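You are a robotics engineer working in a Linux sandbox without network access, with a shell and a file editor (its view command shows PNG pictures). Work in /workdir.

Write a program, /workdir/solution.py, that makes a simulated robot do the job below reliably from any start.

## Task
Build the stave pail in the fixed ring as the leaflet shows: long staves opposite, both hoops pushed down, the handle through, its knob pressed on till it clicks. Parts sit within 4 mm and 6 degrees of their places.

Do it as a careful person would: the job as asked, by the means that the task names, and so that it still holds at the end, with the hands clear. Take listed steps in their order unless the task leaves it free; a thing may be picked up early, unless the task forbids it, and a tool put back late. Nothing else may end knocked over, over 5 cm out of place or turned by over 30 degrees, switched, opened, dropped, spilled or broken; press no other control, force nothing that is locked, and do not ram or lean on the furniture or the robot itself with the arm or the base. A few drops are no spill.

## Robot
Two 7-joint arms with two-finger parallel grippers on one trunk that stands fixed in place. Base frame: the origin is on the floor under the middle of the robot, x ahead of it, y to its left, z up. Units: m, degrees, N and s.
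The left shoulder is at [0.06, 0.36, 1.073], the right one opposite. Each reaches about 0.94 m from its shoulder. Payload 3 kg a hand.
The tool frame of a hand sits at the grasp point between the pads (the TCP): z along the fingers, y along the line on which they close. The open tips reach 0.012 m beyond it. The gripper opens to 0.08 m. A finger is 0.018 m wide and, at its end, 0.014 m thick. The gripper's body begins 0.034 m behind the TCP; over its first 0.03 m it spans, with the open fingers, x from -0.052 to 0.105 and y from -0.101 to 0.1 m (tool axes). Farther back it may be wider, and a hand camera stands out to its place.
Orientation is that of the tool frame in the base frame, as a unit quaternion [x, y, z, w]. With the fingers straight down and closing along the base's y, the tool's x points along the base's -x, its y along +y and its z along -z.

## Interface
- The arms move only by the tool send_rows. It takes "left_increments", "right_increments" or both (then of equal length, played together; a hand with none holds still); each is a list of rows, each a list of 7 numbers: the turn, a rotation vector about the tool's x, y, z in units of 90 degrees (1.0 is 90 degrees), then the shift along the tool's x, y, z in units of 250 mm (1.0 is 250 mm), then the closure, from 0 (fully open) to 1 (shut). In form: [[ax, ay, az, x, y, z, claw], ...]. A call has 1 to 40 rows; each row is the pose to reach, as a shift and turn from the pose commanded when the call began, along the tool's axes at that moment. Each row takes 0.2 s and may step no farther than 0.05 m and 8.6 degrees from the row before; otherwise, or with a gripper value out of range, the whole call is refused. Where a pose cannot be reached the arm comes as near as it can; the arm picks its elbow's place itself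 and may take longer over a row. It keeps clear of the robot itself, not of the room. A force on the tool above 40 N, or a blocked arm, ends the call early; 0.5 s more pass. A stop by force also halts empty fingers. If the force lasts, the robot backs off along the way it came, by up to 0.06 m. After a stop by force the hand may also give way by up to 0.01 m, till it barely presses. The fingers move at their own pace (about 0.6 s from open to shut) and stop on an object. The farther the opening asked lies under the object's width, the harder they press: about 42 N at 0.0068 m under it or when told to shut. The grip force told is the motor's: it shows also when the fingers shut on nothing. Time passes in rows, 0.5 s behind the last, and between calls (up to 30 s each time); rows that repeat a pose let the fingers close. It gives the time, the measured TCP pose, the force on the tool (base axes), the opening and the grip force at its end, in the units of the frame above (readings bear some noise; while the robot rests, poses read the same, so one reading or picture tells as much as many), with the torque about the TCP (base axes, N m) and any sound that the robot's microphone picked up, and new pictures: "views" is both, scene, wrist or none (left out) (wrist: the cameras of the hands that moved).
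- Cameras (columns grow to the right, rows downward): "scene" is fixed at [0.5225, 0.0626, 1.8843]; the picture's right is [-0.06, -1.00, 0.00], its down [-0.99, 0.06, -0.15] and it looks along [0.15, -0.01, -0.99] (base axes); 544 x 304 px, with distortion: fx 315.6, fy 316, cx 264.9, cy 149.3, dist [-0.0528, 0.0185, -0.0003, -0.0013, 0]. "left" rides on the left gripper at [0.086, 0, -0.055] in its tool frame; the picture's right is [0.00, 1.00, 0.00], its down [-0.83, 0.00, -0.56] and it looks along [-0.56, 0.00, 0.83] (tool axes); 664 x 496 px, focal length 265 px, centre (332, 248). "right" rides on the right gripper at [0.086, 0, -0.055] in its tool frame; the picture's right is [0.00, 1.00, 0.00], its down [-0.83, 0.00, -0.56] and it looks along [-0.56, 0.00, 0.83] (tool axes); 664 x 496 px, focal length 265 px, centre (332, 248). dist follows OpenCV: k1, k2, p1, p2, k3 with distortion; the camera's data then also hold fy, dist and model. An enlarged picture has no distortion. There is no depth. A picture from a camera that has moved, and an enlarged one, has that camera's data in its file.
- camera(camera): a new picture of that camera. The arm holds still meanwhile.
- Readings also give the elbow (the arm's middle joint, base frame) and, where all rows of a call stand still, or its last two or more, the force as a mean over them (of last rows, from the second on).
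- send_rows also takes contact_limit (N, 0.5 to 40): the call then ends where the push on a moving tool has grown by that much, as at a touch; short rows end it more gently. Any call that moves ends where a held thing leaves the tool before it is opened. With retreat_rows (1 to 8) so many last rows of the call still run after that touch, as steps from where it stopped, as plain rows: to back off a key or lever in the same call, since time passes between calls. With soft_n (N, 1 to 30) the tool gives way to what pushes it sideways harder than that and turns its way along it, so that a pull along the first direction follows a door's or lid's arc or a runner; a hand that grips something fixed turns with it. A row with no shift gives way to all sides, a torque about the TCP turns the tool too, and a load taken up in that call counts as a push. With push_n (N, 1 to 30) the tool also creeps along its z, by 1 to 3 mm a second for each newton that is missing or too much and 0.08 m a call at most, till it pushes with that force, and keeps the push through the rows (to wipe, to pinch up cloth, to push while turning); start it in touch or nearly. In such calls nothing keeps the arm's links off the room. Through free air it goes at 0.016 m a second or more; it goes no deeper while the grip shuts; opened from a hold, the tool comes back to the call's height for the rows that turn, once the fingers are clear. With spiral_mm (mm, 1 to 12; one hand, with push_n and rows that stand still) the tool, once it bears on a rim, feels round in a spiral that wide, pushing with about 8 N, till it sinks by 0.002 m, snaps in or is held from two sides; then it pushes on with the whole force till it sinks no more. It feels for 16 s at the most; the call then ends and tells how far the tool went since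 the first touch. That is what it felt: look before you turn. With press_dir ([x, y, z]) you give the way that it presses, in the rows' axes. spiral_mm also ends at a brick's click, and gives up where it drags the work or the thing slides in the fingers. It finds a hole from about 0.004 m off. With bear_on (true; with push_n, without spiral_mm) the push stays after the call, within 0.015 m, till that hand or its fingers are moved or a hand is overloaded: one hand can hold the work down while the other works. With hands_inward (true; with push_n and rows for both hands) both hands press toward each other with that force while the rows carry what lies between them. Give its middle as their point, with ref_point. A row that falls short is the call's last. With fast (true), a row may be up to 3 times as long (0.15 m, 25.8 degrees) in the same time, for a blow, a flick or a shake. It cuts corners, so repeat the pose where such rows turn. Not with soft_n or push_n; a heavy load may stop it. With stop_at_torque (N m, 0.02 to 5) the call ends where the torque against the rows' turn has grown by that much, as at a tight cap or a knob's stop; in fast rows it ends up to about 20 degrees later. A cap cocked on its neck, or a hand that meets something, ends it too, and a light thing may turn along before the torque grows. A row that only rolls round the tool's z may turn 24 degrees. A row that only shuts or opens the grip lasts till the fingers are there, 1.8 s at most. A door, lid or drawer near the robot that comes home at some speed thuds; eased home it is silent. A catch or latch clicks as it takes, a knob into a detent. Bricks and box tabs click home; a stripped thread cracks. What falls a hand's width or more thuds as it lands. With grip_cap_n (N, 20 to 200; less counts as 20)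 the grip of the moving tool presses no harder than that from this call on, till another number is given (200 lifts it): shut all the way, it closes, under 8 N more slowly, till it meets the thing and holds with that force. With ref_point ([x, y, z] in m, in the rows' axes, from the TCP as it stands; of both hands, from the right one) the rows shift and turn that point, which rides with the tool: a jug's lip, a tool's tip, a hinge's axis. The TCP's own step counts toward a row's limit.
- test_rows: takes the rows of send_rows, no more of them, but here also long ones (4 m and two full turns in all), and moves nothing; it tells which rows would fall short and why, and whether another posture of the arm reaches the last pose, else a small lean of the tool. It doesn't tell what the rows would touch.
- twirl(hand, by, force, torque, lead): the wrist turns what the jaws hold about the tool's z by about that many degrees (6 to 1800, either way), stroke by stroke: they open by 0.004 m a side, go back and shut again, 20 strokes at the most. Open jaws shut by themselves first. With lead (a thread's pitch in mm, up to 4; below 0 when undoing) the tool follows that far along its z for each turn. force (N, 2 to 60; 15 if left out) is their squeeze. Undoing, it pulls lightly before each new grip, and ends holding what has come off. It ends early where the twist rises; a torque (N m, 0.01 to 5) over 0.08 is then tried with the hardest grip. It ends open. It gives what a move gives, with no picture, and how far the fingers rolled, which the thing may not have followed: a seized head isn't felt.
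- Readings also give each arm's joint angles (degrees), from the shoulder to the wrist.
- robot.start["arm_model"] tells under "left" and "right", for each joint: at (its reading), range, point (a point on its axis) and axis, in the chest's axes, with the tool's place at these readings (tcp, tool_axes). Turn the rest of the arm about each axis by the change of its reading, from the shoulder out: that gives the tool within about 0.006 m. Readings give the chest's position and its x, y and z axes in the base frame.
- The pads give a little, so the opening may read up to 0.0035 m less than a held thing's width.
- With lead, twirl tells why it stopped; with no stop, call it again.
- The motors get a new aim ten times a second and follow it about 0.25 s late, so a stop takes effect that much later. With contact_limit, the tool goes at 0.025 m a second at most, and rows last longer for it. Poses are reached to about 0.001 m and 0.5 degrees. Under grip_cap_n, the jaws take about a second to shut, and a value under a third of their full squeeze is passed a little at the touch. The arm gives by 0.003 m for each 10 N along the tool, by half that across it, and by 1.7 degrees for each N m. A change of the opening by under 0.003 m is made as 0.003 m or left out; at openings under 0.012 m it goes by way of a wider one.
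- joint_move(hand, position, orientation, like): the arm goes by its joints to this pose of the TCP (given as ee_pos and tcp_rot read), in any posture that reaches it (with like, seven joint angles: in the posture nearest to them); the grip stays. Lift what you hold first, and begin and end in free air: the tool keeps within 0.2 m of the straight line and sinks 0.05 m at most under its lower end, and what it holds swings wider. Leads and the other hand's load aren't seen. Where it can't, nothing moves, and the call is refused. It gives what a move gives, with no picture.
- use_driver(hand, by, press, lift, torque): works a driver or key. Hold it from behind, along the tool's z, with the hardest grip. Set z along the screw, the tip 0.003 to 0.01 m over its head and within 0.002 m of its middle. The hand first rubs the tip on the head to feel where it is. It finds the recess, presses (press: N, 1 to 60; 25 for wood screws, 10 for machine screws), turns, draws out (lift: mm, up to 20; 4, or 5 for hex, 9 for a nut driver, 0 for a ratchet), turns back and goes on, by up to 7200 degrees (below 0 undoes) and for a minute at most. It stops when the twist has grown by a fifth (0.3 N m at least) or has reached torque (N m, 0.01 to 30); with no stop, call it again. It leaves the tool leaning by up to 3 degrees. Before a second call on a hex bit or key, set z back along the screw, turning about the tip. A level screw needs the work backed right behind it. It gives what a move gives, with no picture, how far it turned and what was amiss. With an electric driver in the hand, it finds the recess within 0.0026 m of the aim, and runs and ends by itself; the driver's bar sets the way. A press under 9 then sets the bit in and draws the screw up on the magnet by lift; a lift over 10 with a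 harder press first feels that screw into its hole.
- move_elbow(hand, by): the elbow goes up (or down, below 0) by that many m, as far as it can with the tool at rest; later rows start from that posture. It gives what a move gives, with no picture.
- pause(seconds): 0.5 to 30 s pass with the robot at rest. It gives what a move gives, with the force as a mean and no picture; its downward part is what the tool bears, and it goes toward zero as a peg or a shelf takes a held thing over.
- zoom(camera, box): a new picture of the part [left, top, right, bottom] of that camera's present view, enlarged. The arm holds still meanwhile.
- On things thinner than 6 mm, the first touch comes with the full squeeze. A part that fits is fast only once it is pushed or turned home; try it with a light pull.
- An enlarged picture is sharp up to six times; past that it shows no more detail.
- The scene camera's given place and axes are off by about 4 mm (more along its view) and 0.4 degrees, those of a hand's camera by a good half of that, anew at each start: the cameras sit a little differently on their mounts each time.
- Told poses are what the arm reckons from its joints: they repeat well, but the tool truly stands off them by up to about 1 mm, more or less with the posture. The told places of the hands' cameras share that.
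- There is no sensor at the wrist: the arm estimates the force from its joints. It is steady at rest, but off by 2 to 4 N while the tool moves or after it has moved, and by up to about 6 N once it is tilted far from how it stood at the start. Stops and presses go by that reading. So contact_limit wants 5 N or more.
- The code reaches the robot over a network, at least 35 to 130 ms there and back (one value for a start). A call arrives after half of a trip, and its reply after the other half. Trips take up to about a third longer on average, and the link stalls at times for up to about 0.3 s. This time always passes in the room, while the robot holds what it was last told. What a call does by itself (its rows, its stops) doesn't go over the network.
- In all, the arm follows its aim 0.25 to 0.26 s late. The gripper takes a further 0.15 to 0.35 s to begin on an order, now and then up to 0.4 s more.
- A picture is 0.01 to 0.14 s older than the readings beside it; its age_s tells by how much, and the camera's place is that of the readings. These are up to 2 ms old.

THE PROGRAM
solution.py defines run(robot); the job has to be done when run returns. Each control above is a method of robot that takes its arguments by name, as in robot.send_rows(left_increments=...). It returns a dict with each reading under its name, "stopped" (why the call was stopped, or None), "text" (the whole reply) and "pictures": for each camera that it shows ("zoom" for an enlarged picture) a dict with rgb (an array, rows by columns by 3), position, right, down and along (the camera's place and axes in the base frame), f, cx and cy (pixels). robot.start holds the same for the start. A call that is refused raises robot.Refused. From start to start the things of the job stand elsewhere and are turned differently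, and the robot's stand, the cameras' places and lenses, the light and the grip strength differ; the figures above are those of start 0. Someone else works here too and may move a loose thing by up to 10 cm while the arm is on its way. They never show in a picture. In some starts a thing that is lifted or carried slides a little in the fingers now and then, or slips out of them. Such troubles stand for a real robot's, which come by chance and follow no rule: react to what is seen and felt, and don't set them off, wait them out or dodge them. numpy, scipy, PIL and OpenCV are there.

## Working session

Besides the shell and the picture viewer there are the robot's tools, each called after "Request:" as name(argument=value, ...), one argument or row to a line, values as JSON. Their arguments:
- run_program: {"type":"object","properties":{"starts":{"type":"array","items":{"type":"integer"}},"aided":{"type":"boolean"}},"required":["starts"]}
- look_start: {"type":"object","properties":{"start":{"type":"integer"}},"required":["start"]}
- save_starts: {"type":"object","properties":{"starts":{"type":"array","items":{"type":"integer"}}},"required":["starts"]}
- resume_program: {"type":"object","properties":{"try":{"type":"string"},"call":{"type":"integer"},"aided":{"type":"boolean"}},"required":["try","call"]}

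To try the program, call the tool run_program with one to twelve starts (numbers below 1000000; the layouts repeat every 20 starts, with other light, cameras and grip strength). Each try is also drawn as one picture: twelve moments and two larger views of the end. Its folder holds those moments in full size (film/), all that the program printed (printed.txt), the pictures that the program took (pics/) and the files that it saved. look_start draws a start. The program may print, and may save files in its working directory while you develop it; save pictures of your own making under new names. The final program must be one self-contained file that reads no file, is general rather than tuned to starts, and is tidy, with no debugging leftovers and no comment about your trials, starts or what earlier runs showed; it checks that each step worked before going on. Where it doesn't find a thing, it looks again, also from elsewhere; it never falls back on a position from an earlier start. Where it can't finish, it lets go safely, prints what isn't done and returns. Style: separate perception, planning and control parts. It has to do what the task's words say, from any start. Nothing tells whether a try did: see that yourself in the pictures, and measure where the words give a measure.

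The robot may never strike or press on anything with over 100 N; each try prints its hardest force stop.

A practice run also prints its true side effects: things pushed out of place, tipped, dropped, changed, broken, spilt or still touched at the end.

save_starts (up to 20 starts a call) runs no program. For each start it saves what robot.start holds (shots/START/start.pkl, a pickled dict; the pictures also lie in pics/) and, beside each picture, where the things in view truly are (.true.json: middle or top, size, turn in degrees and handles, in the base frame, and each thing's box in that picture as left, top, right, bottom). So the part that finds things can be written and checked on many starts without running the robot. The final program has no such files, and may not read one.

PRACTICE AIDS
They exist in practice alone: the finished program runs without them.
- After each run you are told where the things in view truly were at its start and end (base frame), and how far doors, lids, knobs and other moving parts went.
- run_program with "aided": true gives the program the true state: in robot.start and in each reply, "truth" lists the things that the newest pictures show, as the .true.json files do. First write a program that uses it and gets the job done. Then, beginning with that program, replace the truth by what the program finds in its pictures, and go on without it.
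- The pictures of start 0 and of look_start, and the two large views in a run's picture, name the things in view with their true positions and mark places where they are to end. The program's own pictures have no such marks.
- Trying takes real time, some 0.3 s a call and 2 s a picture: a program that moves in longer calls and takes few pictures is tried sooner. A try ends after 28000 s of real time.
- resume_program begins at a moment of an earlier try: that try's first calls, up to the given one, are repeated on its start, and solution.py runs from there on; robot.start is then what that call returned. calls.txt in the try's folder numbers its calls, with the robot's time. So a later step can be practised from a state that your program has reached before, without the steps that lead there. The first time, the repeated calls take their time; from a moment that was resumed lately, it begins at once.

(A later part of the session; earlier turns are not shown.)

```bash
cd /workdir; cat dev/src/72_stavework.py dev/src/73_hoopwork.py
```

```text
# ======================================================================================
# The job: the staves
# ======================================================================================

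class StaveWork:
    """Brings the staves from the rack into the ring."""

    # The leaflet's order: the long ones, the far four, the near four.
    LONG_PLACES = (90, -90)
    SHORT_PLACES = (-54, -18, 18, 54, 234, 126, 198, 162)
    PATIENCE, HANDOVER_COST, WORST_COST = 11, 8.0, 300.0

    def __init__(self, shop):
        self.shop = shop
        self.stock = None

    def run(self):
        """Goes on after a mishap, unless too many rounds go by with no stave added. Smooth ones count less."""
        shop = self.shop
        places = [(LONG_STAVE, degrees) for degrees in self.LONG_PLACES]
        places += [(SHORT_STAVE, degrees) for degrees in self.SHORT_PLACES]
        self.stock = Stock(shop, [Body(shape, shop.pail @ pose(axes=turn(Z, degrees))) for shape, degrees in places])
        rounds, most, in_doubt = 0, 0, False
        while in_doubt or len(shop.seated) < STAVE_COUNT:
            try:
                if in_doubt:
                    self.stock.review()
                    self.inspect(shop.right, 0.0035)
                if len(shop.seated) < STAVE_COUNT:
                    self.advance(retrieve_first=rounds < 4)
                in_doubt = False
            except Trouble as trouble:
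                print(f"Standing the staves: {trouble}; looking them over")
                in_doubt = True
            rounds, most = (0, len(shop.seated)) if len(shop.seated) > most else (rounds + 0.3 + 0.7 * in_doubt, most)
            if rounds > self.PATIENCE:
                raise Trouble("no further stave gets into the ring")

    def advance(self, retrieve_first):
        """Does the first thing that can be done: to bring back a fallen stave, or to serve an empty place.

        The second long stave would stand in the way of the first, so it waits for that one if it can.
        If it stands already, the first waits for its neighbours, which keep it from tipping.
        """
        shop, (first, second, *_) = self.shop, self.stock.places
        empty = [place for place in self.stock.places if not any(overlap(stave, place) for stave in shop.seated)]
        if first in empty:
            waiting = second if second in empty else first
            empty.sort(key=lambda place: place is waiting)
        servings = [functools.partial(self.serve, place) for place in empty
                    if all(gap_between(place, stray) > 0.003 for stray in shop.strays)]
        retrievals = [functools.partial(self.stock.retrieve, stray) for stray in shop.strays]
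        if not any(task() for task in (retrievals + servings if retrieve_first else servings + retrievals)):
            raise Trouble("a stave is lost or lies where no hand can take it")

    def plan(self, arm, stave, source, place, around):
        shop = self.shop
        if stave.shape is LONG_STAVE:
            plan = plan_long_seating(arm.kinematics, source, place, cloud_of(shop.bodies(stave)))
        else:
            plan = plan_short_seating(arm.kinematics, source, place, around)
        way_out = [shifted(source, rise * Z) @ plan.grip for rise in (0, 0.03)]
        if arm.kinematics.gaps(way_out, opening_for(plan.grip), cloud_of(shop.strays)).min(initial=1.0) < 0.004:
            plan.cost = math.inf
        return plan

    def serve(self, place):
        """Seats a stave at the place, if there is a way to; tells whether there was.

        The left arm reaches little of the rack, so the right one may first have to move a stave nearer.
        """
        shop, stock = self.shop, self.stock
        staves, around = stock.foremost(place.shape), Surroundings(shop.seated + shop.strays, place.pose)
        if not staves:
            return False
        plan, arm, stave = min(((self.plan(arm, stave, stave.pose, place.pose, around), arm, stave)
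                                for arm in shop.arms for stave in staves), key=lambda option: option[0].cost)
        if plan.cost > self.HANDOVER_COST:
            nearest = min(staves, key=lambda stave: np.linalg.norm(stave.middle[:2]))
            cost, grip, slot = self.plan_hand_over(nearest, place.pose, around)
            if cost < min(plan.cost, self.WORST_COST):
                stock.pick(shop.right, nearest, grip)
                stock.put_in_rack(shop.right, [slot])
                stock.look_at(shop.right, shop.racked[-1])
                return True
        if plan.cost < self.WORST_COST:
            self.seat(arm, stave, place.pose, plan, around)
        return plan.cost < self.WORST_COST

    def plan_hand_over(self, stave, place, around):
        """The cost, the right hand's grip and the slot for that. A long stave will tip against the rail there."""
        shop, options = self.shop, [(math.inf, None, None)]
        slots = sorted(self.stock.free_slots(stave.shape, stave),
                       key=lambda slot: np.linalg.norm(slot[:3, 3] - shop.left.kinematics.shoulder))
        for slot in slots if stave.shape is LONG_STAVE else slots[:1]:
            if stave.shape is LONG_STAVE:
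                move = plan_long_seating(shop.right.kinematics, stave.pose, slot, cloud_of(shop.bodies(stave)))
                onward = self.plan(shop.left, stave, leaning(slot, RAIL_LEAN), place, around)
            else:
                move, onward = Seating(0.0, face_grip(1, depth=0.016)), self.plan(shop.left, stave, slot, place, around)
            options.append((self.HANDOVER_COST + move.cost + onward.cost, move.grip, slot))
        return min(options, key=lambda option: option[0])

    def seat(self, arm, stave, place, plan, around):
        shop = self.shop
        self.clear_groove(place)
        self.stock.pick(arm, stave, plan.grip)
        lower_stave(shop, arm, lambda: plan_descent(shop.router(arm), arm.load, place, plan, around))
        self.let_go(arm, place, around)
        shop.seated.append(Body(stave.shape, place))
        self.inspect(arm, 0.0035)

    def clear_groove(self, place):
        """Drags the loose bottom back with the fingertips if it has shifted over the place."""
        shop = self.shop
        for _ in range(3):
            shift = shop.base[1].pose[:3, 3] - shop.pail[:3, 3]
            if dot(shift, place[:3, 0]) < 0.0013:
                return
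            obstacles = cloud_of(shop.bodies(shop.base[1]))
            plans = {arm: plan_bottom_touch(arm.kinematics, place, obstacles) for arm in shop.arms}
            arm = min(plans, key=lambda arm: plans[arm].cost)
            if plans[arm].pose is None:
                return
            print("The bottom has shifted; dragging it back")
            start = shifted(plans[arm].pose, 0.005 * Z)
            shop.park(shop.other(arm))
            shop.travel(arm, shop.hover_over(arm, start, 0.0), 0.0)
            shop.close_in(arm, start, -start[:3, 2])
            arm.feel(line(arm.tool, shifted(start, -0.008 * Z), 0.0015))
            pressed = shifted(arm.tool, -0.0015 * Z)
            dragged = shifted(pressed, -shift - 0.001 * unit(shift))
            arm.follow(chained(arm.tool, [pressed, dragged], 0.0005))
            arm.move(shifted(dragged, 0.006 * Z), 0.002)
            self.inspect(arm, 0.0035)

    # ---------------------------------------------------------------- letting go

    def let_go(self, arm, place, seated):
        stave = arm.held()
        if stave.shape is LONG_STAVE:
            self.let_go_guarded(arm, place)
        elif stance(stave, place)[0] > -1.5:
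            arm.grip(LET_GO_OPENING)
        else:
            _, upright = plan_nudge(arm.kinematics, stave, place, arm.tool[:3, :3], seated)
            arm.grip(LET_GO_OPENING)
            arm.follow(line(arm.tool, upright, 0.003, 2) + [upright], NUDGE_OPENING)
        arm.load = None
        arm.move(backed(arm.tool, 0.025), 0.008)

    def let_go_guarded(self, arm, place):
        """A long stave barely stands by itself; the other hand's fingertips keep it from tipping inward."""
        shop, guard = self.shop, self.shop.other(arm)
        obstacles = [outward(arm.tool, hand_cloud(LOOSE_EDGE_OPENING)), cloud_of(shop.bodies())]
        plan = plan_guard(guard.kinematics, arm.held(), place, np.concatenate(obstacles))
        with contextlib.nullcontext() if plan.pose is None else self.propped(guard, *plan.pose):
            ease_open(arm)
        arm.grip(EDGE_OPENING)

    @contextlib.contextmanager
    def propped(self, guard, aloof, touch):
        """Holds the fingertips just inside a long stave; then tips it outward and lets it come to rest slowly."""
        out = unit(touch[:3, 3] - aloof[:3, 3])
        hover = self.shop.hover_over(guard, aloof, 0.0)
        self.shop.travel(guard, hover, 0.0)
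        guard.move(aloof, 0.01)
        guard.settle(aloof)
        guard.move(shifted(touch, -0.002 * out), 0.003)
        yield
        guard.move(shifted(touch, GUARD_PUSH * out), 0.001)
        guard.move(shifted(touch, -0.006 * out), 0.0004)
        guard.follow(chained(guard.tool, [aloof, hover], 0.008))

    # ---------------------------------------------------------------- standing straight

    def inspect(self, arm, limit):
        """Sets upright the seated staves whose lean takes their middle farther than the limit from its place."""
        shop = self.shop
        for _ in range(ATTEMPTS):
            self.measure(arm, limit)
            errors = {stave: abs(math.radians(stance(stave, shop.place_of(stave))[0])) * stave.shape.middle[2]
                      for stave in shop.seated}
            if max(errors.values(), default=0) < limit:
                return
            stave = max(errors, key=errors.get)
            print("A stave leans; setting it upright")
            tipped = stave.shape is LONG_STAVE and stance(stave, shop.place_of(stave))[0] < 0
            arm = self.prop(stave) if tipped and not shop.fitted else self.straighten(stave)
        raise Trouble("a stave does not stay upright")

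    def measure(self, arm, limit):
        """Sees how the seated staves stand; from several sides, if one seems farther off than the limit."""
        shop, views, seen = self.shop, [], [None]
        shop.park(shop.other(arm))
        places = [shop.place_of(stave) for stave in shop.seated]
        around = cloud_of(shop.base + shop.seated)
        for view in shop.views_of(arm, outward(shop.pail, 0.09 * Z), 0.27, ((0.3, 0), (0.5, 0.5), (0.5, -0.5)), around):
            views.append(view)
            seen = [refind_seated(views, stave, place, shop.bodies(stave)) for stave, place in zip(shop.seated, places)]
            if all(body and np.linalg.norm(inward(place, body.middle) - body.shape.middle) < limit
                   for body, place in zip(seen, places)):
                break
        poses = [body and in_groove(body, place) for body, place in zip(seen, places)]
        if any(matrix is None for matrix in poses):
            raise Trouble("a stave does not stand in the groove")
        for stave, matrix in zip(shop.seated, poses):
            stave.pose = matrix
        shop.base[1].pose = refind_bottom(views, shop.pail, shop.seated + shop.fitted)

    def prop(self, stave):
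        """Raises a long stave that has tipped inward. Returns the arm that did it."""
        shop, place = self.shop, self.shop.place_of(stave)
        obstacles = cloud_of(shop.bodies(stave))
        plans = {arm: plan_guard(arm.kinematics, stave, place, obstacles) for arm in shop.arms}
        arm = min(plans, key=lambda arm: plans[arm].cost)
        if plans[arm].pose is None:
            return self.straighten(stave)
        shop.park(shop.other(arm))
        with self.propped(arm, *plans[arm].pose):
            stave.pose = place
        return arm

    def straighten(self, stave):
        """Sets a stave upright with the fingers astride its top. Returns the arm that did it."""
        shop, place = self.shop, self.shop.place_of(stave)
        seated = Surroundings(all_but(shop.seated + shop.fitted, stave), place)
        plans = [(*plan_nudge(arm.kinematics, stave, place, (place @ face_grip(side, slant))[:3, :3], seated), arm)
                 for arm, side, slant in itertools.product(shop.arms, (-1, 1), (-15, 15))]
        _, upright, arm = min(plans, key=lambda plan: plan[0])
        height = 2 * stave.shape.middle[2] - 0.007
        way = outward(stave.pose, [mid_wall(height), 0, height]) - outward(upright, FINGERTIP * Z)
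        astride = shifted(upright, dot(way, place[:3, 0]) * place[:3, 0])
        shop.park(shop.other(arm))
        shop.travel(arm, shop.hover_over(arm, astride, NUDGE_OPENING), NUDGE_OPENING)
        shop.close_in(arm, astride, -astride[:3, 2])
        arm.follow(line(arm.tool, upright, 0.003) + [upright])
        arm.move(backed(arm.tool, 0.025), 0.008)
        return arm


# ======================================================================================
# The job: the hoops
# ======================================================================================

class HoopWork:
    """Lays a hoop over the staves and pushes it down to its ledge."""

    WIDTHS = (0.001, 0.005)

    def __init__(self, shop, shape):
        self.shop, self.shape = shop, shape
        self.hoop = None

    def run(self):
        shop = self.shop
        shop.park(shop.right)
        self.lay_on(shop.left)
        self.hoop = Body(self.shape, hoop_seat(self.shape, shop.pail))
        shop.fitted.append(self.hoop)
        self.measure(shop.left)
        for _ in range(3):
            self.push(shop.left, range(100, 181, 5))
            self.push(shop.right, range(260, 179, -5))
            self.measure(shop.right)
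            height = inward(shop.pail, self.hoop.pose[:3, 3])[2] - self.shape.ledge
            if height < 0.0022 and angle(self.hoop.pose[:3, 2], Z) < 2:
                return
            print(f"The hoop is still {1000 * height:.0f} mm above its ledge")
        raise Trouble("the hoop does not go down")

    def lay_on(self, arm):
        shop = self.shop
        goals = hoop_goals(self.shape, centre_of_tops(shop.seated, shop.pail))
        for _ in range(ATTEMPTS):
            shop.fetch(arm, self.shape, hoop_grips, goals, HOOP_OPENING, self.WIDTHS)
            try:
                self.lower(arm, goals)
                return
            except Trouble as trouble:
                print(f"Laying a hoop on: {trouble}")
                shop.put_back(arm, HOOP_OPENING)
        raise Trouble("the hoop could not be laid on")

    def lower(self, arm, goals):
        """The inner finger cannot follow below the short staves' tops, so the hoop is let go there."""
        shop = self.shop
        above, low = shop.choose_goal(arm, goals, LET_GO_OPENING)
        shop.travel(arm, arm.holding(above))
        shop.check_load(arm)
        arm.settle(arm.holding(above))
        arm.move(arm.holding(shifted(low, 0.02 * Z)), 0.008)
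        shop.check_load(arm)
        end = arm.holding(low)
        end[2, 3] += shop.pail[2, 3] + SHORT_HEIGHT + 0.002 - finger_corners(end, LET_GO_OPENING)[:, 2].min()
        arm.settle(shifted(end, 0.018 * Z))
        if arm.feel(line(arm.tool, end, 0.003)):
            raise Trouble("it catches on the staves")
        arm.grip(LET_GO_OPENING)
        arm.load = None

    def measure(self, arm):
        shop, views = self.shop, []
        around = cloud_of(shop.seated + shop.base)
        for view in shop.views_of(arm, outward(shop.pail, 0.07 * Z), 0.27, ((1.2, 0), (1, 0.8), (1, -0.8)), around):
            views.append(view)
            seen = refind_hoop(views, self.shape, shop.pail, shop.bodies(self.hoop))
            if seen:
                self.hoop.pose = seen.pose
                return
        raise Trouble("the hoop cannot be seen on the pail")

    def push(self, arm, bearings):
        """Presses on the hoop's rim with the shut fingertips."""
        shop = self.shop
        shop.park(shop.other(arm))
        touch = plan_hoop_push(arm.kinematics, self.shape, shop.pail, bearings, shop.obstacles(arm))
        rim = self.hoop.cloud[:, 2].max() - (shop.pail[2, 3] + self.shape.ledge + self.shape.height)
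        start = shifted(touch, (max(rim, 0) + 0.006) * Z)
        hover = shop.hover_over(arm, start, 0.0)
        shop.travel(arm, hover, 0.0)
        arm.move(start, 0.01)
        arm.settle(start)
        arm.feel(line(arm.tool, shifted(touch, -0.003 * Z), 0.0015), 12)
        arm.move(start, 0.005)
        arm.move(hover, 0.01)
```

```bash
cd /workdir; cat dev/src/41_staves.py dev/src/43_retrieval.py
```

```text
# ======================================================================================
# Planning: grips on the staves, and their ways into the ring
# ======================================================================================

GROOVE_AIM = 0.0008
FACE_OPENING, EDGE_OPENING, LET_GO_OPENING, NUDGE_OPENING = 0.028, 0.072, 0.018, 0.024
LOOSE_EDGE_OPENING = 0.052


def face_grip(side, slant=0.0, offset=0.0, depth=0.012):
    """The tool in a short stave's frame, with the pads on its faces and the tips so deep."""
    height = SHORT_HEIGHT - depth + FINGERTIP
    return pose([mid_wall(height), offset, height], frame(turn(STAVE_OUT, slant) @ -STAVE_UP, side * STAVE_OUT))


def edge_grip(slant):
    """The tool in a long stave's frame, with the pads on its edges beside the hole and the camera below."""
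    beside_hole = [mid_wall(HOLE_HEIGHT) + 0.001, 0, HOLE_HEIGHT + 0.003]
    return backed(pose(beside_hole, frame(turn(Y, slant) @ -STAVE_UP, -Y)), 0.006)


def on_edges(grip):
    return abs(grip[1, 1]) > 0.7


def opening_for(grip):
    return EDGE_OPENING if on_edges(grip) else FACE_OPENING


def widths_for(grip):
    """The least and the most that the shut fingers may read."""
    return (0.034, 0.054) if on_edges(grip) else (0.006, 0.017)


class Surroundings:
    """The bodies round a stave's place, for measuring the gaps to them point by point.

    A stave that comes down straight wedges its neighbours back to their own places, so its
    gaps are measured to those.
    """

    def __init__(self, bodies, place):
        middles = [(body, inward(place, body.middle)) for body in bodies]
        neighbours = [Body(body.shape, place @ pose(axes=turn(Z, np.sign(middle[1]) * STAVE_SPAN)))
                      for body, middle in middles if np.linalg.norm((middle - SHORT_STAVE.middle)[:2]) < 0.06]
        self.neighbours = [(body, body.cloud) for body in neighbours]
        cloud = cloud_of(bodies)
        self.tops = cloud[cloud[:, 2] > place[2, 3] + LEDGES[1]]

    def hand_gaps(self, tool, opening):
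        return hand_distance(tool, opening, self.tops)

    def gaps(self, stave):
        own = stave.cloud
        return np.concatenate([[1.0], *(np.r_[body.distance(own), stave.distance(cloud)]
                                        for body, cloud in self.neighbours)])


@dataclass
class Seating:
    """A way to bring a stave home: the grip, and how the stave stands when it is let go."""
    cost: float
    grip: np.ndarray
    lean: float = 0.0
    sway: float = 0.0
    rise: float = 0.002


def strain(kinematics, tool):
    """How far a pose is from being reached with ease, as a length."""
    return (shortfall(kinematics.spare(tool), 0.005)
            + 0.0003 * shortfall(kinematics.twist_room(tool), 3.0))


def plan_long_seating(kinematics, source, place, obstacles):
    """The grip that best reaches both the stave in the rack and its place, coming from above."""
    def seating(slant):
        grip = edge_grip(slant)
        tools = np.array([shifted(end, rise * Z) @ grip for end in (source, place) for rise in (0, 0.03, 0.06)])
        spare, gap = kinematics.spare(tools).min(), kinematics.gaps(tools, EDGE_OPENING, obstacles).min()
        if spare < 0.001 or gap < 0.003:
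            return Seating(math.inf, grip)
        return Seating(2000 * shortfall(spare, 0.0035) + 100 * shortfall(spare, 0.012)
                       + 1500 * shortfall(gap, 0.009) + 100 * shortfall(gap, 0.02), grip)

    return min(map(seating, range(30, 66)), key=lambda option: option.cost)


def plan_short_seating(kinematics, source, place, seated):
    """The grip, and the least lean at letting go, that keep the hand clear and within reach."""
    def unpack(side, values):
        lean, sway, slant, offset, rise, depth = values
        return Seating(0.0, face_grip(side, slant, offset / 1000, depth / 1000), lean, sway, rise / 1000)

    def faults(values, side):
        plan = unpack(side, values)
        stave = Body(SHORT_STAVE, leaning(place, plan.lean, plan.sway, plan.rise * Z))
        tool = stave.pose @ plan.grip
        return np.r_[500 * shortfall(seated.hand_gaps(tool, LET_GO_OPENING), 0.007),
                     1000 * shortfall(seated.gaps(stave), 0.0002),
                     10000 * strain(kinematics, tool),
                     10000 * strain(kinematics, shifted(source, 0.06 * Z) @ plan.grip),
                     (values - [0, 0, 0, 0, 3, 13]) * [0.35, 0.5, 0.07, 0.1, 0.2, 0.6]]

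    options = []
    for side, lean, slant in itertools.product((-1, 1), (0, -8), (-15, 0, 15)):
        start = np.array([lean, 0, slant, 0, 6.0, 12.0])
        if np.linalg.norm(faults(start, side)) < 300:
            result = least_squares(faults, start, args=(side,), max_nfev=30, x_scale=[1, 1, 3, 3, 2, 2],
                                   bounds=([-12, -8, -30, -12, 3, 10], [5, 8, 30, 12, 9, 13]))
            options.append(unpack(side, result.x))
            options[-1].cost = result.cost
    return min(options, key=lambda option: option.cost, default=Seating(math.inf, np.eye(4)))


def plan_descent(router, load, place, plan, seated):
    """The held stave's poses from free air down to where it is let go."""
    grip = inverse(load.pose)

    def stave_at(values, rise):
        out, aside, lean, sway = values
        return Body(load.shape, leaning(place, lean, sway, (out / 1000, aside / 1000, rise)))

    def faults(values, rise, below):
        stave = stave_at(values, rise)
        tool = stave.pose @ grip
        wanted = np.interp(rise, [0.012, 0.03, 0.06], [0.0002, 0.002, 0.007])
        held_back = np.interp(rise, [0.016, 0.03], [20, 0.03])
        aim = np.interp(rise, [0.003, 0.01], [0, 1000 * GROOVE_AIM])
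        return np.r_[500 * shortfall(seated.hand_gaps(tool, LET_GO_OPENING), 0.007),
                     np.interp(rise, [0.01, 0.03], [1000, 400]) * shortfall(seated.gaps(stave), wanted),
                     10000 * strain(router.kinematics, tool),
                     (values - below) * [0.15, 0.15, 0.25, 0.25],
                     (values[:2] - [aim, 0]) * held_back, 0.05 * values[2:]]

    values, staves = np.array([0, 0, plan.lean, plan.sway]), []
    for rise in np.r_[np.arange(plan.rise, 0.036, 0.008), np.arange(0.045, 0.26, 0.015)]:
        values = least_squares(faults, values, args=(rise, values), max_nfev=25, x_scale=[2, 2, 1, 1]).x
        stave = stave_at(values, rise)
        tool = stave.pose @ grip
        askew = rise < BOTTOM_THICKNESS and np.abs(values[2:] - [plan.lean, plan.sway]).max() > 3
        if (askew or router.kinematics.spare(tool) < 0.002 or seated.gaps(stave).min() < -0.002
                or seated.hand_gaps(tool, LET_GO_OPENING).min(initial=1.0) < -0.0005):
            break
        staves.append(stave.pose)
        shift = router.way_into_the_open(tool) if rise > 0.04 else None
        if shift is not None:
            return [shifted(stave.pose, shift), *staves[::-1]]
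    raise Trouble("as it is held, there is no way down to the stave's place")


def plan_nudge(kinematics, stave, place, axes, seated):
    """The cost of the tool pose at which a fingertip has pushed a leaning stave upright, and that pose.

    The fingers straddle the stave's top, with the tool's axes near to the given ones.
    """
    way = -np.sign(stance(stave, place)[0])
    side = -way * np.sign(axes[:, 1] @ place[:3, 0])
    height = 2 * stave.shape.middle[2] - 0.007
    radius = inner_radius(height) - 0.002 if way > 0 else outer_radius(height) + 0.002

    def tool_at(values):
        turned = rotation(np.radians(values[:3])) @ axes
        corners = np.array([[x, side * NUDGE_OPENING / 2, FINGERTIP] for x in (-0.009, 0.009)]) @ turned.T
        foremost = abs((corners[0] - corners[1]) @ place[:3, 0]) / 2
        return pose(outward(place, [radius - way * foremost, values[3] / 1000, height]) - corners.mean(axis=0),
                    turned)

    def faults(values):
        tool = tool_at(values)
        return 1000 * np.r_[0.4 * shortfall(seated.hand_gaps(tool, NUDGE_OPENING), 0.007),
                            10 * strain(kinematics, tool), values * [7e-5, 7e-5, 7e-5, 1e-4]]

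    best = min((least_squares(faults, [0, 0, yaw, 0], max_nfev=25, bounds=([-23, -23, -26, -12], [23, 23, 26, 12]))
                for yaw in (-17, 0, 17)), key=lambda result: result.cost)
    return best.cost, tool_at(best.x)


# ======================================================================================
# Planning: bringing a fallen stave back into the rack
# ======================================================================================

FIRM_BITE = 0.011


class Clearance:
    """Measures how near a hand comes to the table and to bodies."""

    def __init__(self, bodies, table_height):
        self.bodies, self.table_height, self.cloud = bodies, table_height, cloud_of(bodies)

    def of_points(self, points):
        gaps = points[..., 2] - self.table_height
        for body in self.bodies:
            near = np.linalg.norm(points - body.middle, axis=-1) < body.shape.radius + 0.01
            if near.any():
                gaps[near] = np.minimum(gaps[near], body.distance(points[near]))
        return gaps

    def of_hand(self, kinematics, tools, opening):
        """The least gap on the way through the poses. The palm counts as a little larger than it is."""
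        hand = hand_cloud(opening)
        gaps = self.of_points(carried(np.array(tools), hand)) - 0.004 * (hand[:, 2] < PALM_BOXES[0, 1, 2] + 1e-4)
        return min(gaps.min(), kinematics.gaps(tools, opening, self.cloud).min())


@dataclass
class Grip:
    """The tool in a stave's frame, and how far the pads then reach over the stave."""
    pose: np.ndarray
    bite: float


@functools.cache
def all_grips(shape):
    """Grips all over a stave, on its faces and on its edges."""
    length = 2 * shape.middle[2]
    heights = np.linspace(0.02, min(length - 0.015, HOLE_HEIGHT), 6)
    rim = [(0, 0, STAVE_UP), (0, length, -STAVE_UP), *((way, h, -way * Y) for way in (-1, 1) for h in heights)]
    grips = []
    for (way, height, inwards), slant, side, depth in itertools.product(
            rim, range(-45, 46, 15), (-1, 1), (0.007, 0.011, 0.016)):
        spot = [mid_wall(height) + 0.001, 0.31 * way * outer_radius(height, 1), height]
        at_rim = pose(spot, frame(turn(STAVE_OUT, slant) @ inwards, side * STAVE_OUT))
        grips.append(Grip(backed(at_rim, FINGERTIP - depth), depth - 0.002))
    for height, face, slant, side, depth in itertools.product(
            heights, (-1, 1), range(-54, 55, 9), (-1, 1), (0.001, 0.003, 0.005, 0.008, 0.012, 0.016)):
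        axes = frame(turn(Y, slant) @ STAVE_OUT * face, side * Y)
        corner = 0.95 * outer_radius(height, np.searchsorted(LEDGES, height))
        ahead = depth - 0.009 * abs(axes[:, 0] @ STAVE_OUT)
        tips = pose([corner, 0, height] + ahead * face * STAVE_OUT, axes)
        grips.append(Grip(backed(tips, FINGERTIP), depth + 0.004 * (face > 0)))
    cloud = shape.cloud
    return [grip for grip in grips if hand_distance(grip.pose, opening_for(grip.pose), cloud).min() > 0.004]


def within_reach(kinematics, tools, steepness=0.3):
    """Which tool poses the arm gets to, with the hand pointing at least so steeply down."""
    return ((kinematics.spare(tools) > 0.001) & (kinematics.twist_room(tools) > 0)
            & (tools[..., 2, 2] < -steepness))


def go_together(first, second):
    """Whether two hands can come to, hold and leave one stave by these grips."""
    if np.linalg.norm(backed(first, 0.22)[:3, 3] - backed(second, 0.22)[:3, 3]) < 0.27:
        return False
    return all(hand_distance(backed(own, back), opening_for(own),
                             outward(other, hand_cloud(opening_for(other)))).min() > 0.008
               for own, other in ((first, second), (second, first)) for back in (0, 0.03))


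@dataclass
class Pickup:
    """A way to take a stave as it lies. Shutting turns it between the pads till it is held by `grip`."""
    cost: float
    tool: np.ndarray = None
    grip: np.ndarray = None
    opening: float = None
    way: np.ndarray = None


def variants_of(grip, stave):
    """Pickups by a grip, with the hand rolled this way and that against the stave, and opened wide or barely."""
    tool, lever = stave.pose @ grip.pose, np.linalg.norm(grip.pose[:3, 3] - stave.shape.middle)
    rolls = (0, -6, 6, -12, 12) if on_edges(grip.pose) else (0, -12, 12, -25, 25, -40, 40)
    level = wrapped(math.degrees(math.atan2(-tool[2, 1], tool[2, 2])), period=180)
    for roll in (*rolls, level) if abs(level) < rolls[-1] else rolls:
        lost = np.mean(widths_for(grip.pose)) / 2 * math.sin(math.radians(abs(roll)))
        bite = grip.bite - (0.3 * lost if roll == level else lost)
        if bite > 0.003:
            rolled = twisted(tool, np.r_[0, 0, 0, math.radians(roll), 0, 0], FINGERTIP * Z)
            for narrowed in (0, 0.2):
                yield Pickup(1.5 * shortfall(bite, FIRM_BITE) + 2e-4 * abs(roll) + 0.02 * (lever + narrowed),
                             rolled, grip.pose, (1 - narrowed) * opening_for(grip.pose) + 3e-4 * abs(roll))


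class Racking:
    """Plans how a stave of some shape gets into one of the slots, past the bodies on the table."""

    EXCHANGE_COST = 0.02

    def __init__(self, shape, slots, bodies, table_height):
        self.shape, self.slots, self.floor = shape, np.reshape(slots, (-1, 4, 4)), table_height + RACK_HEIGHT
        self.clearance = Clearance(bodies, table_height)
        self.relief = Relief(self.floor, self.clearance.cloud)

    def way_down(self, kinematics, grip):
        """The best way for a stave that is held so, as its poses from free air down into a slot."""
        options = []
        for slot in self.slots[within_reach(kinematics, self.slots @ grip)]:
            staves = np.array([leaning(slot, 0, 0, (0.0005, 0, rise)) for rise in (0.002, *np.arange(0.04, 0.2, 0.02))])
            cloud = np.concatenate([self.shape.cloud, outward(grip, hand_cloud(opening_for(grip)))])
            free = self.relief.clears(staves, cloud) & (np.arange(len(staves)) > 1)
            staves = staves[:free.argmax() + 1]
            tools = staves @ grip
            if free.any() and within_reach(kinematics, tools).all():
                gap = self.clearance.of_hand(kinematics, tools, opening_for(grip))
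                if gap > 0.002:
                    options.append(Option(shortfall(gap, 0.008) + shortfall(kinematics.spare(tools).min(), 0.008)
                                          + 0.001 * (len(tools) - 3), staves[::-1]))
        return cheapest(options)

    def pickups(self, kinematics, stave, tried):
        """Ways to take the stave as it lies, the likeliest first. Those like the tried tool poses are less likely."""
        picks = [pick for grip in all_grips(self.shape) for pick in variants_of(grip, stave)]
        for pick, tool in itertools.product(picks, tried):
            pick.cost += 0.004 * (np.abs(pick.tool - tool) < [0.2, 0.2, 0.2, 0.015]).all()
        tools = np.array([(pick.tool, shifted(pick.tool, 0.1 * Z)) for pick in picks])
        picks = list(itertools.compress(picks, within_reach(kinematics, tools, 0.5).all(axis=1)
                                        & (kinematics.ease(tools) > 0).all(axis=1)))
        with_stave = Clearance([stave, *self.clearance.bodies], self.clearance.table_height)

        def likelihood(pick):
            return pick.cost + self.EXCHANGE_COST * (not within_reach(kinematics, self.slots @ pick.grip).any())

        for pick in sorted(picks, key=likelihood):
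            if (with_stave.of_points(finger_corners(pick.tool, pick.opening)).min() > 0.0005
                    and self.clearance.of_hand(kinematics, [pick.tool], round(np.mean(widths_for(pick.grip)), 3)) > 0):
                for pick.way in (-pick.tool[:3, 2], Z):
                    way_in = [shifted(pick.tool, distance * pick.way) for distance in (0, 0.01, 0.025, 0.05, 0.09)]
                    if with_stave.of_hand(kinematics, way_in, pick.opening) > 0.0005:
                        yield pick
                        break

    def best_pickup(self, arms, stave, spot, tried):
        """The arm and the pickup that lead best to a slot, if need be by way of the other hand; or None."""
        options = []
        for kinematics in arms:
            for pick in itertools.islice(self.pickups(kinematics, stave, tried), 60):
                onward = self.way_down(kinematics, pick.grip).cost
                options.append((pick.cost + min(onward, self.EXCHANGE_COST), onward < math.inf, kinematics, pick))
        for _, direct, kinematics, pick in sorted(options, key=lambda option: option[0]):
            if direct or self.exchange(kinematics, *all_but(arms, kinematics), pick.grip, spot):
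                return kinematics, pick
        return None

    @functools.cache
    def good_grips(self, kinematics):
        """The firm grips by which the arm gets a stave into a slot, the best first."""
        grips = [Option(self.way_down(kinematics, grip.pose).cost
                        + 0.02 * (2 * self.shape.middle[2] - grip.pose[2, 3]), grip.pose)
                 for grip in all_grips(self.shape) if grip.bite > FIRM_BITE]
        return [grip.pose for grip in sorted(grips, key=lambda grip: grip.cost) if grip.cost < math.inf]

    def exchange(self, giver, taker, grip, spot):
        """The taker's grip and the stave's pose over the spot, for passing it from hand to hand; or None."""
        fitting = (other for other in self.good_grips(taker) if go_together(grip, other))
        for other in itertools.islice(fitting, 6):
            stave = self._meeting((giver, taker), (grip, other), spot)
            if stave is not None:
                return other, stave
        return None

    def _meeting(self, arms, grips, spot):
        random, count = np.random.default_rng(0), 30000
        staves = np.tile(np.eye(4), (count, 1, 1))
        staves[:, :3, :3] = Rotation.from_quat(random.normal(size=(count, 4))).as_matrix()
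        offsets = random.uniform((-0.03, -0.05, 0.08), (0.03, 0.05, 0.25), (count, 3))
        staves[:, :3, 3] = spot + offsets - staves[:, :3, :3] @ self.shape.middle
        costs = offsets[:, 2].copy()
        for kinematics, grip in zip(arms, grips):
            for tools in (staves @ grip, staves @ backed(grip, 0.08)):
                from_own_side = -tools[:, 1, 2] * np.sign(kinematics.shoulder[1])
                costs += (shortfall(kinematics.ease(tools), 0.7) + 0.1 * shortfall(from_own_side, 0.6)
                          + np.where(within_reach(kinematics, tools, 0.2), 0, math.inf))
        hands = [outward(grip, hand_cloud(opening_for(grip))) for grip in grips]
        staves = staves[np.argsort(costs)[:min(500, np.sum(costs < 0.7))]]
        for stave in staves[self.relief.clears(staves, np.concatenate([self.shape.cloud, *hands]))][:30]:
            reliefs = (Relief(self.floor, np.concatenate([self.clearance.cloud, outward(stave, hand),
                                                          outward(stave, self.shape.cloud)])) for hand in hands[::-1])
            if all(relief.clears(stave @ backed(grip, 0.08), hand_cloud(opening_for(grip)))
                   for relief, grip in zip(reliefs, grips)):
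                return stave
        return None
```

```bash
cd /workdir; cat dev/src/42_loose.py dev/src/74_handlework.py
```

```text
# ======================================================================================
# Planning: fingertip touches, and grips on the hoops, the handle and the knob
# ======================================================================================

HOOP_OPENING, ROUND_OPENING = 0.024, 0.04
GUARD_GAP, GUARD_PUSH = 0.009, 0.0035


@dataclass
class Option:
    """A pose to choose from, and what speaks against it."""
    cost: float
    pose: np.ndarray


def cheapest(options):
    return min(options, key=lambda option: option.cost, default=Option(math.inf, None))


def awkwardness(kinematics, tools, opening, obstacles):
    """How hard a row of poses is to reach and how near the hand comes to obstacles, as a length."""
    tools = np.array(tools)
    return (shortfall(kinematics.spare(tools), 0.015).sum() + 10 * strain(kinematics, tools).sum()
            + 0.02 * shortfall(kinematics.ease(tools), 0.5).sum()
            + 10 * np.linalg.norm(shortfall(kinematics.gaps(tools, opening, obstacles), 0.015) ** 2))


def finger_corners(tool, opening):
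    return outward(tool, np.concatenate([grid(*box.T) for box in finger_boxes(opening)]))


def plan_guard(kinematics, stave, place, obstacles):
    """Two poses of the shut fingertips: just off a long stave's inner face, and on it once it is upright."""
    tips = finger_corners(np.eye(4), 0.0)
    tips = tips[tips[:, 2] > 0]
    upright, present = outward(place, LONG_STAVE.cloud), stave.cloud
    obstacles = obstacles[np.linalg.norm(obstacles - outward(place, LONG_HEIGHT * Z), axis=1) < 0.35]
    options = []
    for height, bearing, dip, roll in itertools.product((0.14, 0.178), range(-70, 71, 10), range(30, 61, 5),
                                                        range(0, 360, 15)):
        axes = turn(Z, bearing) @ turn(Y, 90 + dip) @ turn(Z, roll)
        spot = np.array([inner_radius(height), 0, height])
        touch = place @ pose(spot - max(tips @ axes.T, key=lambda tip: tip @ STAVE_OUT), axes)
        tipped = max(spot[0] - inward(place, outward(stave.pose, spot))[0], 0)
        aloof = shifted(touch, -(GUARD_GAP + tipped) * place[:3, 0])
        tools = np.array([touch, aloof, backed(aloof, 0.03), backed(aloof, 0.06)])
        if (kinematics.ease(tools).min() > 0.3 and kinematics.spare(tools).min() > 0.006
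                and hand_distance(touch, 0.0, upright).min() > -0.0005
                and hand_distance(aloof, 0.0, present).min() > GUARD_GAP / 2):
            far = upright[np.linalg.norm(upright - outward(place, spot), axis=1) > 0.04]
            gap = kinematics.gaps(tools, 0.0, np.concatenate([obstacles, far])).min()
            if gap > 0.005:
                options.append(Option(1e-5 * abs(bearing) - min(gap, 0.025), np.array([aloof, touch])))
    return cheapest(options)


def plan_bottom_touch(kinematics, place, obstacles):
    """The pose at which the shut fingertips rest on the bottom, beside an empty place."""
    tips = finger_corners(np.eye(4), 0.0)
    options = []
    for inset, bearing, tilt, roll in itertools.product((0.008, 0.03, 0.07), range(-180, 180, 15),
                                                        range(0, 61, 10), range(0, 360, 90)):
        axes = turn(Z, bearing) @ turn(Y, tilt) @ DOWN @ turn(Z, roll)
        spot = np.array([BOTTOM_APOTHEM - inset, 0, BOTTOM_THICKNESS]) - FINGERTIP * axes[:, 2]
        spot[2] = BOTTOM_THICKNESS - (tips @ axes.T)[:, 2].min()
        tool = place @ pose(spot, axes)
        tools = np.array([tool, backed(tool, 0.04), backed(tool, 0.08)])
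        if kinematics.ease(tools).min() > 0.3 and outward(tool, PALM_BOXES.reshape(-1, 3))[:, 2].min() > place[2, 3]:
            gap = kinematics.gaps(tools, 0.0, obstacles).min()
            if gap > 0.003:
                options.append(Option(5e-5 * tilt - min(gap, 0.015), tool))
    return cheapest(options)


def hoop_grips(hoop):
    """Tool poses with the pads on the hoop's wall."""
    shape = hoop.shape
    for bearing, side, slant in itertools.product(range(0, 360, 10), (-1, 1), range(-24, 25, 6)):
        radial = turn(Z, bearing) @ X
        axes = frame(turn(radial, slant) @ -Z, side * radial)
        tips = shape.wall_radius * radial + 0.4 * shape.height * Z
        yield Option(3e-4 * abs(slant), hoop.pose @ pose(tips - FINGERTIP * axes[:, 2], axes))


def round_grips(body, table_height):
    """Tool poses with the pads on the knob or on the handle's head, and none ahead of its front."""
    front, best_slant = (ROD_LENGTH, 45) if body.shape is HANDLE else (0.001, 0)
    axis = body.pose[:3, 2]
    bearings = range(0, 360, 10) if axis[2] > 0.7 else (azimuth(axis) - 90, azimuth(axis) + 90)
    hand = hand_cloud(ROUND_OPENING)
    for bearing, slant in itertools.product(bearings, range(-50, 51, 5)):
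        across = turn(Z, bearing) @ X
        tool = pose(outward(body.pose, (front + 0.008) * Z), frame(turn(across, slant) @ -Z, across))
        ahead = front + 0.002 - inward(body.pose, finger_corners(tool, ROUND_OPENING))[:, 2].min()
        tool = shifted(tool, max(ahead, 0) * axis)
        sunk = table_height + 0.003 - outward(tool, hand)[:, 2].min()
        if tool[:3, 2] @ axis < 0.05 and sunk < 0.008:
            facing_away = body.shape is HANDLE and tool[2, 0] < 0
            yield Option(2e-4 * abs(abs(slant) - best_slant) + 0.01 * facing_away,
                         shifted(tool, max(sunk, 0) * Z))


def plan_transfer(kinematics, body, grips, goals, opening, obstacles, covered):
    """The grip, in the body's frame, that suits it both where it rests and at one of its goals."""
    def at_source(grip):
        tips = finger_corners(grip.pose, opening)
        tips = tips[tips[:, 2] < tips[:, 2].min() + 0.012] * [1, 1, 0] + body.middle * Z
        return (grip.cost + 0.02 * covered(tips)
                + awkwardness(kinematics, [grip.pose, shifted(grip.pose, 0.06 * Z)], opening, obstacles))

    grips = [grip for grip in grips if kinematics.spare(grip.pose) > 0.003]
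    options = []
    for cost, grip in sorted(((at_source(grip), grip) for grip in grips), key=lambda item: item[0])[:12]:
        own = inverse(body.pose) @ grip.pose
        options.append(Option(cost + plan_goal(kinematics, grip.pose, own, goals, opening, obstacles).cost, own))
    if not options:
        raise Trouble("it lies out of reach")
    return cheapest(options).pose


def plan_goal(kinematics, tool, grip, goals, opening, obstacles):
    """The easiest goal for a body that the tool holds. A goal is a row of poses, by which the body arrives."""
    twist = kinematics.wrist_angles(tool)[0]

    def cost(tools):
        camera_below = max(-tools[-1][2, 0], 0)
        return (1e-5 * abs(kinematics.wrist_angles(tools[0])[0] - twist) + 0.005 * camera_below
                + awkwardness(kinematics, tools, opening, obstacles))

    return cheapest(Option(cost(goal @ grip), goal) for goal in goals if kinematics.spare(goal @ grip).min() > 0)


def centre_of_tops(staves, pail):
    """The pail's frame, shifted to the middle of the circle on which the short staves end."""
    top = [outer_radius(SHORT_HEIGHT), 0, SHORT_HEIGHT]
    tops = inward(pail, [outward(stave.pose, top) for stave in staves])[:, :2]
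    a, b, _ = np.linalg.lstsq(np.column_stack([2 * tops, np.ones(len(tops))]), dot(tops, tops), rcond=None)[0]
    return pail @ pose((a, b, 0))


def hoop_goals(shape, centre):
    """A hoop's poses above the long staves, and round the tops of the short ones."""
    heights = (LONG_HEIGHT + 0.025, SHORT_HEIGHT - 0.4 * shape.height + 0.005)
    return np.array([[centre @ pose(height * Z, turn(Z, yaw)) for height in heights]
                     for yaw in range(0, 360, 10)])


def rolled_goals(origin, axis, run_up):
    """Poses with their z along an axis, first drawn back along it and then at the origin, in every roll."""
    level = frame(axis, np.cross(axis, Z))
    return np.array([[pose(origin + back * axis, level @ turn(Z, roll)) for back in (run_up, 0)]
                     for roll in range(-180, 180, 10)])


def plan_hoop_push(kinematics, shape, pail, bearings, obstacles):
    """The pose at which the shut fingertips touch the rim of a hoop that is all the way down.

    The first of the bearings round the pail is the one most wanted.
    """
    top = shape.ledge + shape.height
    wall = outer_radius(top, LEDGES.index(shape.ledge) + 1) + 0.0015
    overhang = shape.wall_radius + 0.0011 - wall
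    above = obstacles[inward(pail, obstacles)[:, 2] > top + 0.02]
    options = []
    for bearing, side, tilt in itertools.product(bearings, (-1, 1), range(10, 46, 5)):
        axes = frame(turn(Y, tilt) @ -Z, side * Y)
        edge = np.array([wall, 0, top + overhang * math.tan(math.radians(tilt))])
        tips = edge + 0.009 * (turn(Y, tilt) @ X)
        tool = pail @ pose(axes=turn(Z, bearing)) @ pose(tips - FINGERTIP * axes[:, 2], axes)
        if kinematics.spare(tool) > 0.005 and hand_distance(tool, 0.0, above).min() > 0.0035:
            options.append(Option(1e-4 * (abs(bearing - bearings[0]) + tilt)
                                  + awkwardness(kinematics, [tool, backed(tool, 0.04)], 0.0, above), tool))
    if not options:
        raise Trouble("the hoop cannot be reached with a fingertip")
    return cheapest(options).pose


# ======================================================================================
# The job: the handle and its knob
# ======================================================================================

class HandleWork:
    """The left hand puts the handle through, and holds it while the right presses the knob on."""

    WIDTHS = (0.017, 0.025)
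    PLAY, PRESS_STEP, SAG = 0.0017, 0.0015, 0.001

    def __init__(self, shop):
        self.shop = shop
        self.uprights = self.crowns = self.entry = self.exit = self.axis = None

    def measure_holes(self):
        shop, views = self.shop, []
        self.uprights = sorted((stave for stave in shop.seated if stave.shape is LONG_STAVE),
                               key=lambda stave: -stave.middle[1])
        self.crowns = np.concatenate([stave.cloud[stave.shape.cloud[:, 2] > SHORT_HEIGHT]
                                      for stave in self.uprights])
        for arm, leans in ((shop.right, ((1.0, -0.8), (1.5, 1.2))), (shop.left, ((1.0, 0.8), (0.1, 0)))):
            shop.park(shop.other(arm))
            views += shop.views_of(arm, self.crowns.mean(axis=0), 0.22, leans, self.crowns)
        for stave in self.uprights:
            others = shop.bodies(stave)
            stave.pose = fit(views, stave, [0.001, 0.002, 0.0005, 1, 1, 1.5], others, FOOT).pose
            if support(views, stave, others) < LEAST_SUPPORT:
                raise Trouble("the long staves cannot be made out")
        self.entry, self.exit = (outward(stave.pose, [outer_radius(HOLE_HEIGHT), 0, HOLE_HEIGHT])
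                                 for stave in self.uprights)
        self.axis = unit(self.entry - self.exit)

    # ---------------------------------------------------------------- the handle

    def put_through(self):
        shop, arm = self.shop, self.shop.left
        for _ in range(ATTEMPTS):
            self.measure_holes()
            goals = rolled_goals(self.entry - (ROD_LENGTH - self.PLAY) * self.axis, self.axis, ROD_LENGTH + 0.012)
            shop.fetch(arm, HANDLE, lambda body: round_grips(body, shop.table_height), goals,
                       ROUND_OPENING, self.WIDTHS)
            try:
                self.thread(arm, goals)
                return
            except Trouble as trouble:
                print(f"Putting the handle through: {trouble}")
                self.draw_out(arm)
                shop.park(shop.right)
                shop.put_back(arm, ROUND_OPENING)
        raise Trouble("the handle could not be put through")

    def thread(self, arm, goals):
        """Goes in by stages, aiming anew before each hole and seeing that the pail has not been pushed."""
        shop = self.shop
        before, home = shop.choose_goal(arm, goals, ROUND_OPENING)
        shop.travel(arm, arm.holding(shifted(before, 0.02 * self.axis)))
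        with shop.keeping_out_of(outward(arm.holding(home), arm.cloud())):
            self.watch()
        across = np.linalg.norm(self.entry - self.exit)
        offset = self.sight(arm)
        for depth in (-0.008, 0.012, across / 2, across - 0.02, across - 0.004, ROD_LENGTH - self.PLAY):
            wanted = pose(self.entry - depth * self.axis, home[:3, :3])
            for _ in range(3):
                tool = shifted(arm.holding(wanted), offset)
                if arm.feel(line(arm.tool, tool, 0.004, 1)):
                    raise Trouble("the handle meets something")
                arm.settle(tool)
                offset = self.sight(arm)
                if apart(shifted(arm.held().pose, -offset), wanted)[0] < 0.0008:
                    break

    def watch(self):
        """The right hand's camera looks at the handle's way from the side."""
        return self.shop.view(self.shop.right, self.entry, 0.35 * Z - X, 0.25, 0, self.crowns, self.axis)

    def sight(self, arm):
        """Sees where the held handle is as against the long staves, with both hands' cameras.

        Returns by how much the arm's told place is off here.
        """
        shop = self.shop
        around = np.concatenate([self.crowns, arm.held().cloud])
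        views = [arm.look(around), shop.other(arm).look(around)]
        others = [*shop.bodies(), arm.held()]
        offsets = [register(view, self.uprights, others) for view in views]
        if any(np.linalg.norm(np.cross(offset, view.pose[:3, 2])) > 0.004 for offset, view in zip(offsets, views)):
            raise Trouble("the pail has been pushed")
        load = refind_held(views, shifted(arm.tool, -offsets[0]), arm.load, shop.bodies())
        if not load:
            raise Trouble("the handle cannot be made out")
        arm.load = load
        return offsets[0]

    def draw_out(self, arm):
        depth = dot(self.entry - arm.held().pose[:3, 3], self.axis) if arm.load else -1
        if depth > -0.015:
            arm.move(shifted(arm.tool, (depth + 0.02) * self.axis), 0.006)

    # ---------------------------------------------------------------- the knob

    def fit_knob(self):
        shop = self.shop
        try:
            self.bring_knob(shop.right)
            self.release(shop.right)
        finally:
            self.release(shop.left)

    def release(self, arm):
        self.shop.fitted.append(arm.held())
        arm.grip(ROUND_OPENING)
        arm.load = None
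        arm.move(backed(arm.tool, 0.04), 0.008)

    def bring_knob(self, arm):
        shop = self.shop
        handle = shop.left.held()
        goals = rolled_goals(outward(handle.pose, KNOB_DEPTH * Z), -handle.pose[:3, 2], KNOB_DEPTH + 0.03)
        for _ in range(ATTEMPTS):
            shop.fetch(arm, KNOB, lambda body: round_grips(body, shop.table_height), goals,
                       ROUND_OPENING, self.WIDTHS)
            try:
                self.put_knob_on(arm, goals)
                return
            except Trouble as trouble:
                print(f"Putting the knob on: {trouble}")
                shop.put_back(arm, ROUND_OPENING)
        raise Trouble("the knob could not be put on")

    def put_knob_on(self, arm, goals):
        shop = self.shop
        far, home = shop.choose_goal(arm, goals, ROUND_OPENING)
        shop.travel(arm, arm.holding(far))
        way = -home[:3, 2]
        side = np.cross(way, Z)
        for aside in self.SAG * Z + 0.002 * np.array([0 * Z, -Z, Z, side, -side]):
            tool = arm.holding(shifted(home, -(KNOB_DEPTH + 0.01) * way))
            for gap in (0.01, 0.004):
                arm.move(tool, 0.008)
                arm.settle(tool)
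                tool = arm.holding(shifted(self.aim_knob(arm, home), aside - (KNOB_DEPTH + gap) * way))
            arm.settle(tool)
            if self.press(arm, way, 0.004) or self.is_fast(arm, tool):
                return
            print("The knob has not clicked; trying again")
        arm.move(arm.holding(far), 0.008)
        raise Trouble("the knob does not click")

    def aim_knob(self, arm, home):
        """The knob's pose when it is home, in the places that its own arm tells."""
        shop = self.shop
        handle, upright = shop.left.held(), self.uprights[1]
        view = arm.look(np.concatenate([arm.held().cloud, padded(handle.pose[:3, 3], 0.03)]))
        arm.load = refind_held([view], arm.tool, arm.load, [*shop.bodies(), handle]) or arm.load
        offset = register(view, [upright], [*shop.bodies(), handle, arm.held()])
        handle = fit([view], handle, [0.0007, 0.0007, 0.002, 0, 0, 0], [*shop.bodies(), arm.held()])
        return pose(outward(handle.pose, KNOB_DEPTH * Z) + offset, home[:3, :3])

    def press(self, arm, way, gap):
        """Presses the knob on while the other hand holds the handle against it. Tells whether it clicked.

        The arms give under the load. How far they have given is the measure of the force, and
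        both are steered back against it so that the pail bears nothing.
        """
        shop, holder = self.shop, self.shop.other(arm)
        starts = {hand: hand.tool[:3, 3] for hand in shop.arms}
        sent = {hand: np.zeros(3) for hand in shop.arms}
        gone, given = dict(sent), 0.0
        while True:
            steps = {arm: self.PRESS_STEP * way - 0.7 * (gone[arm] - dot(gone[arm], way) * way),
                     holder: -0.7 * gone[holder] - (given > 0.001) * 0.6 * self.PRESS_STEP * way}
            reply = shift_together(shop.robot, steps)
            sent = {hand: sent[hand] + steps[hand] for hand in steps}
            gone = {hand: hand.tool[:3, 3] - starts[hand] for hand in steps}
            closed, given = dot(gone[arm] - gone[holder], way), dot(sent[arm] - gone[arm], way)
            clicked = "snap" in reply["text"] or "click" in reply["text"]
            if (clicked or reply["stopped"] or closed > gap + KNOB_DEPTH + 0.006
                    or given > (0.003 if closed < gap + 0.003 else 0.019)):
                break
        if not reply["stopped"]:
            shift_together(shop.robot, {arm: closed * way - sent[arm], holder: -sent[holder]})
        return clicked

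    @staticmethod
    def is_fast(arm, off):
        """Tries to draw the knob off with a light pull, and tells whether it holds."""
        home = arm.tool
        held = arm.feel(line(home, off, 0.002), 8)
        if held:
            arm.move(home, 0.002)
        return held

    def check(self):
        """Sees that the handle lies through both holes, with its knob all the way on."""
        shop = self.shop
        knob, handle = shop.fitted[-2:]
        shop.park(shop.left)
        self.watch()
        view = shop.right.look(np.concatenate([self.crowns, handle.cloud, knob.cloud]))
        register(view, self.uprights, shop.bodies())
        for body in (handle, knob):
            body.pose = fit([view], body, [0.001, 0.001, 0.004, 0.5, 0.5, 0], shop.bodies(body), reach=0.005).pose
            if support([view], body, shop.bodies(body)) < LEAST_SUPPORT:
                raise Trouble("the handle and its knob are not where they were let go")
        if abs(inward(handle.pose, knob.pose[:3, 3])[2] - KNOB_DEPTH) > 0.003:
            raise Trouble("the knob is not all the way on")
```

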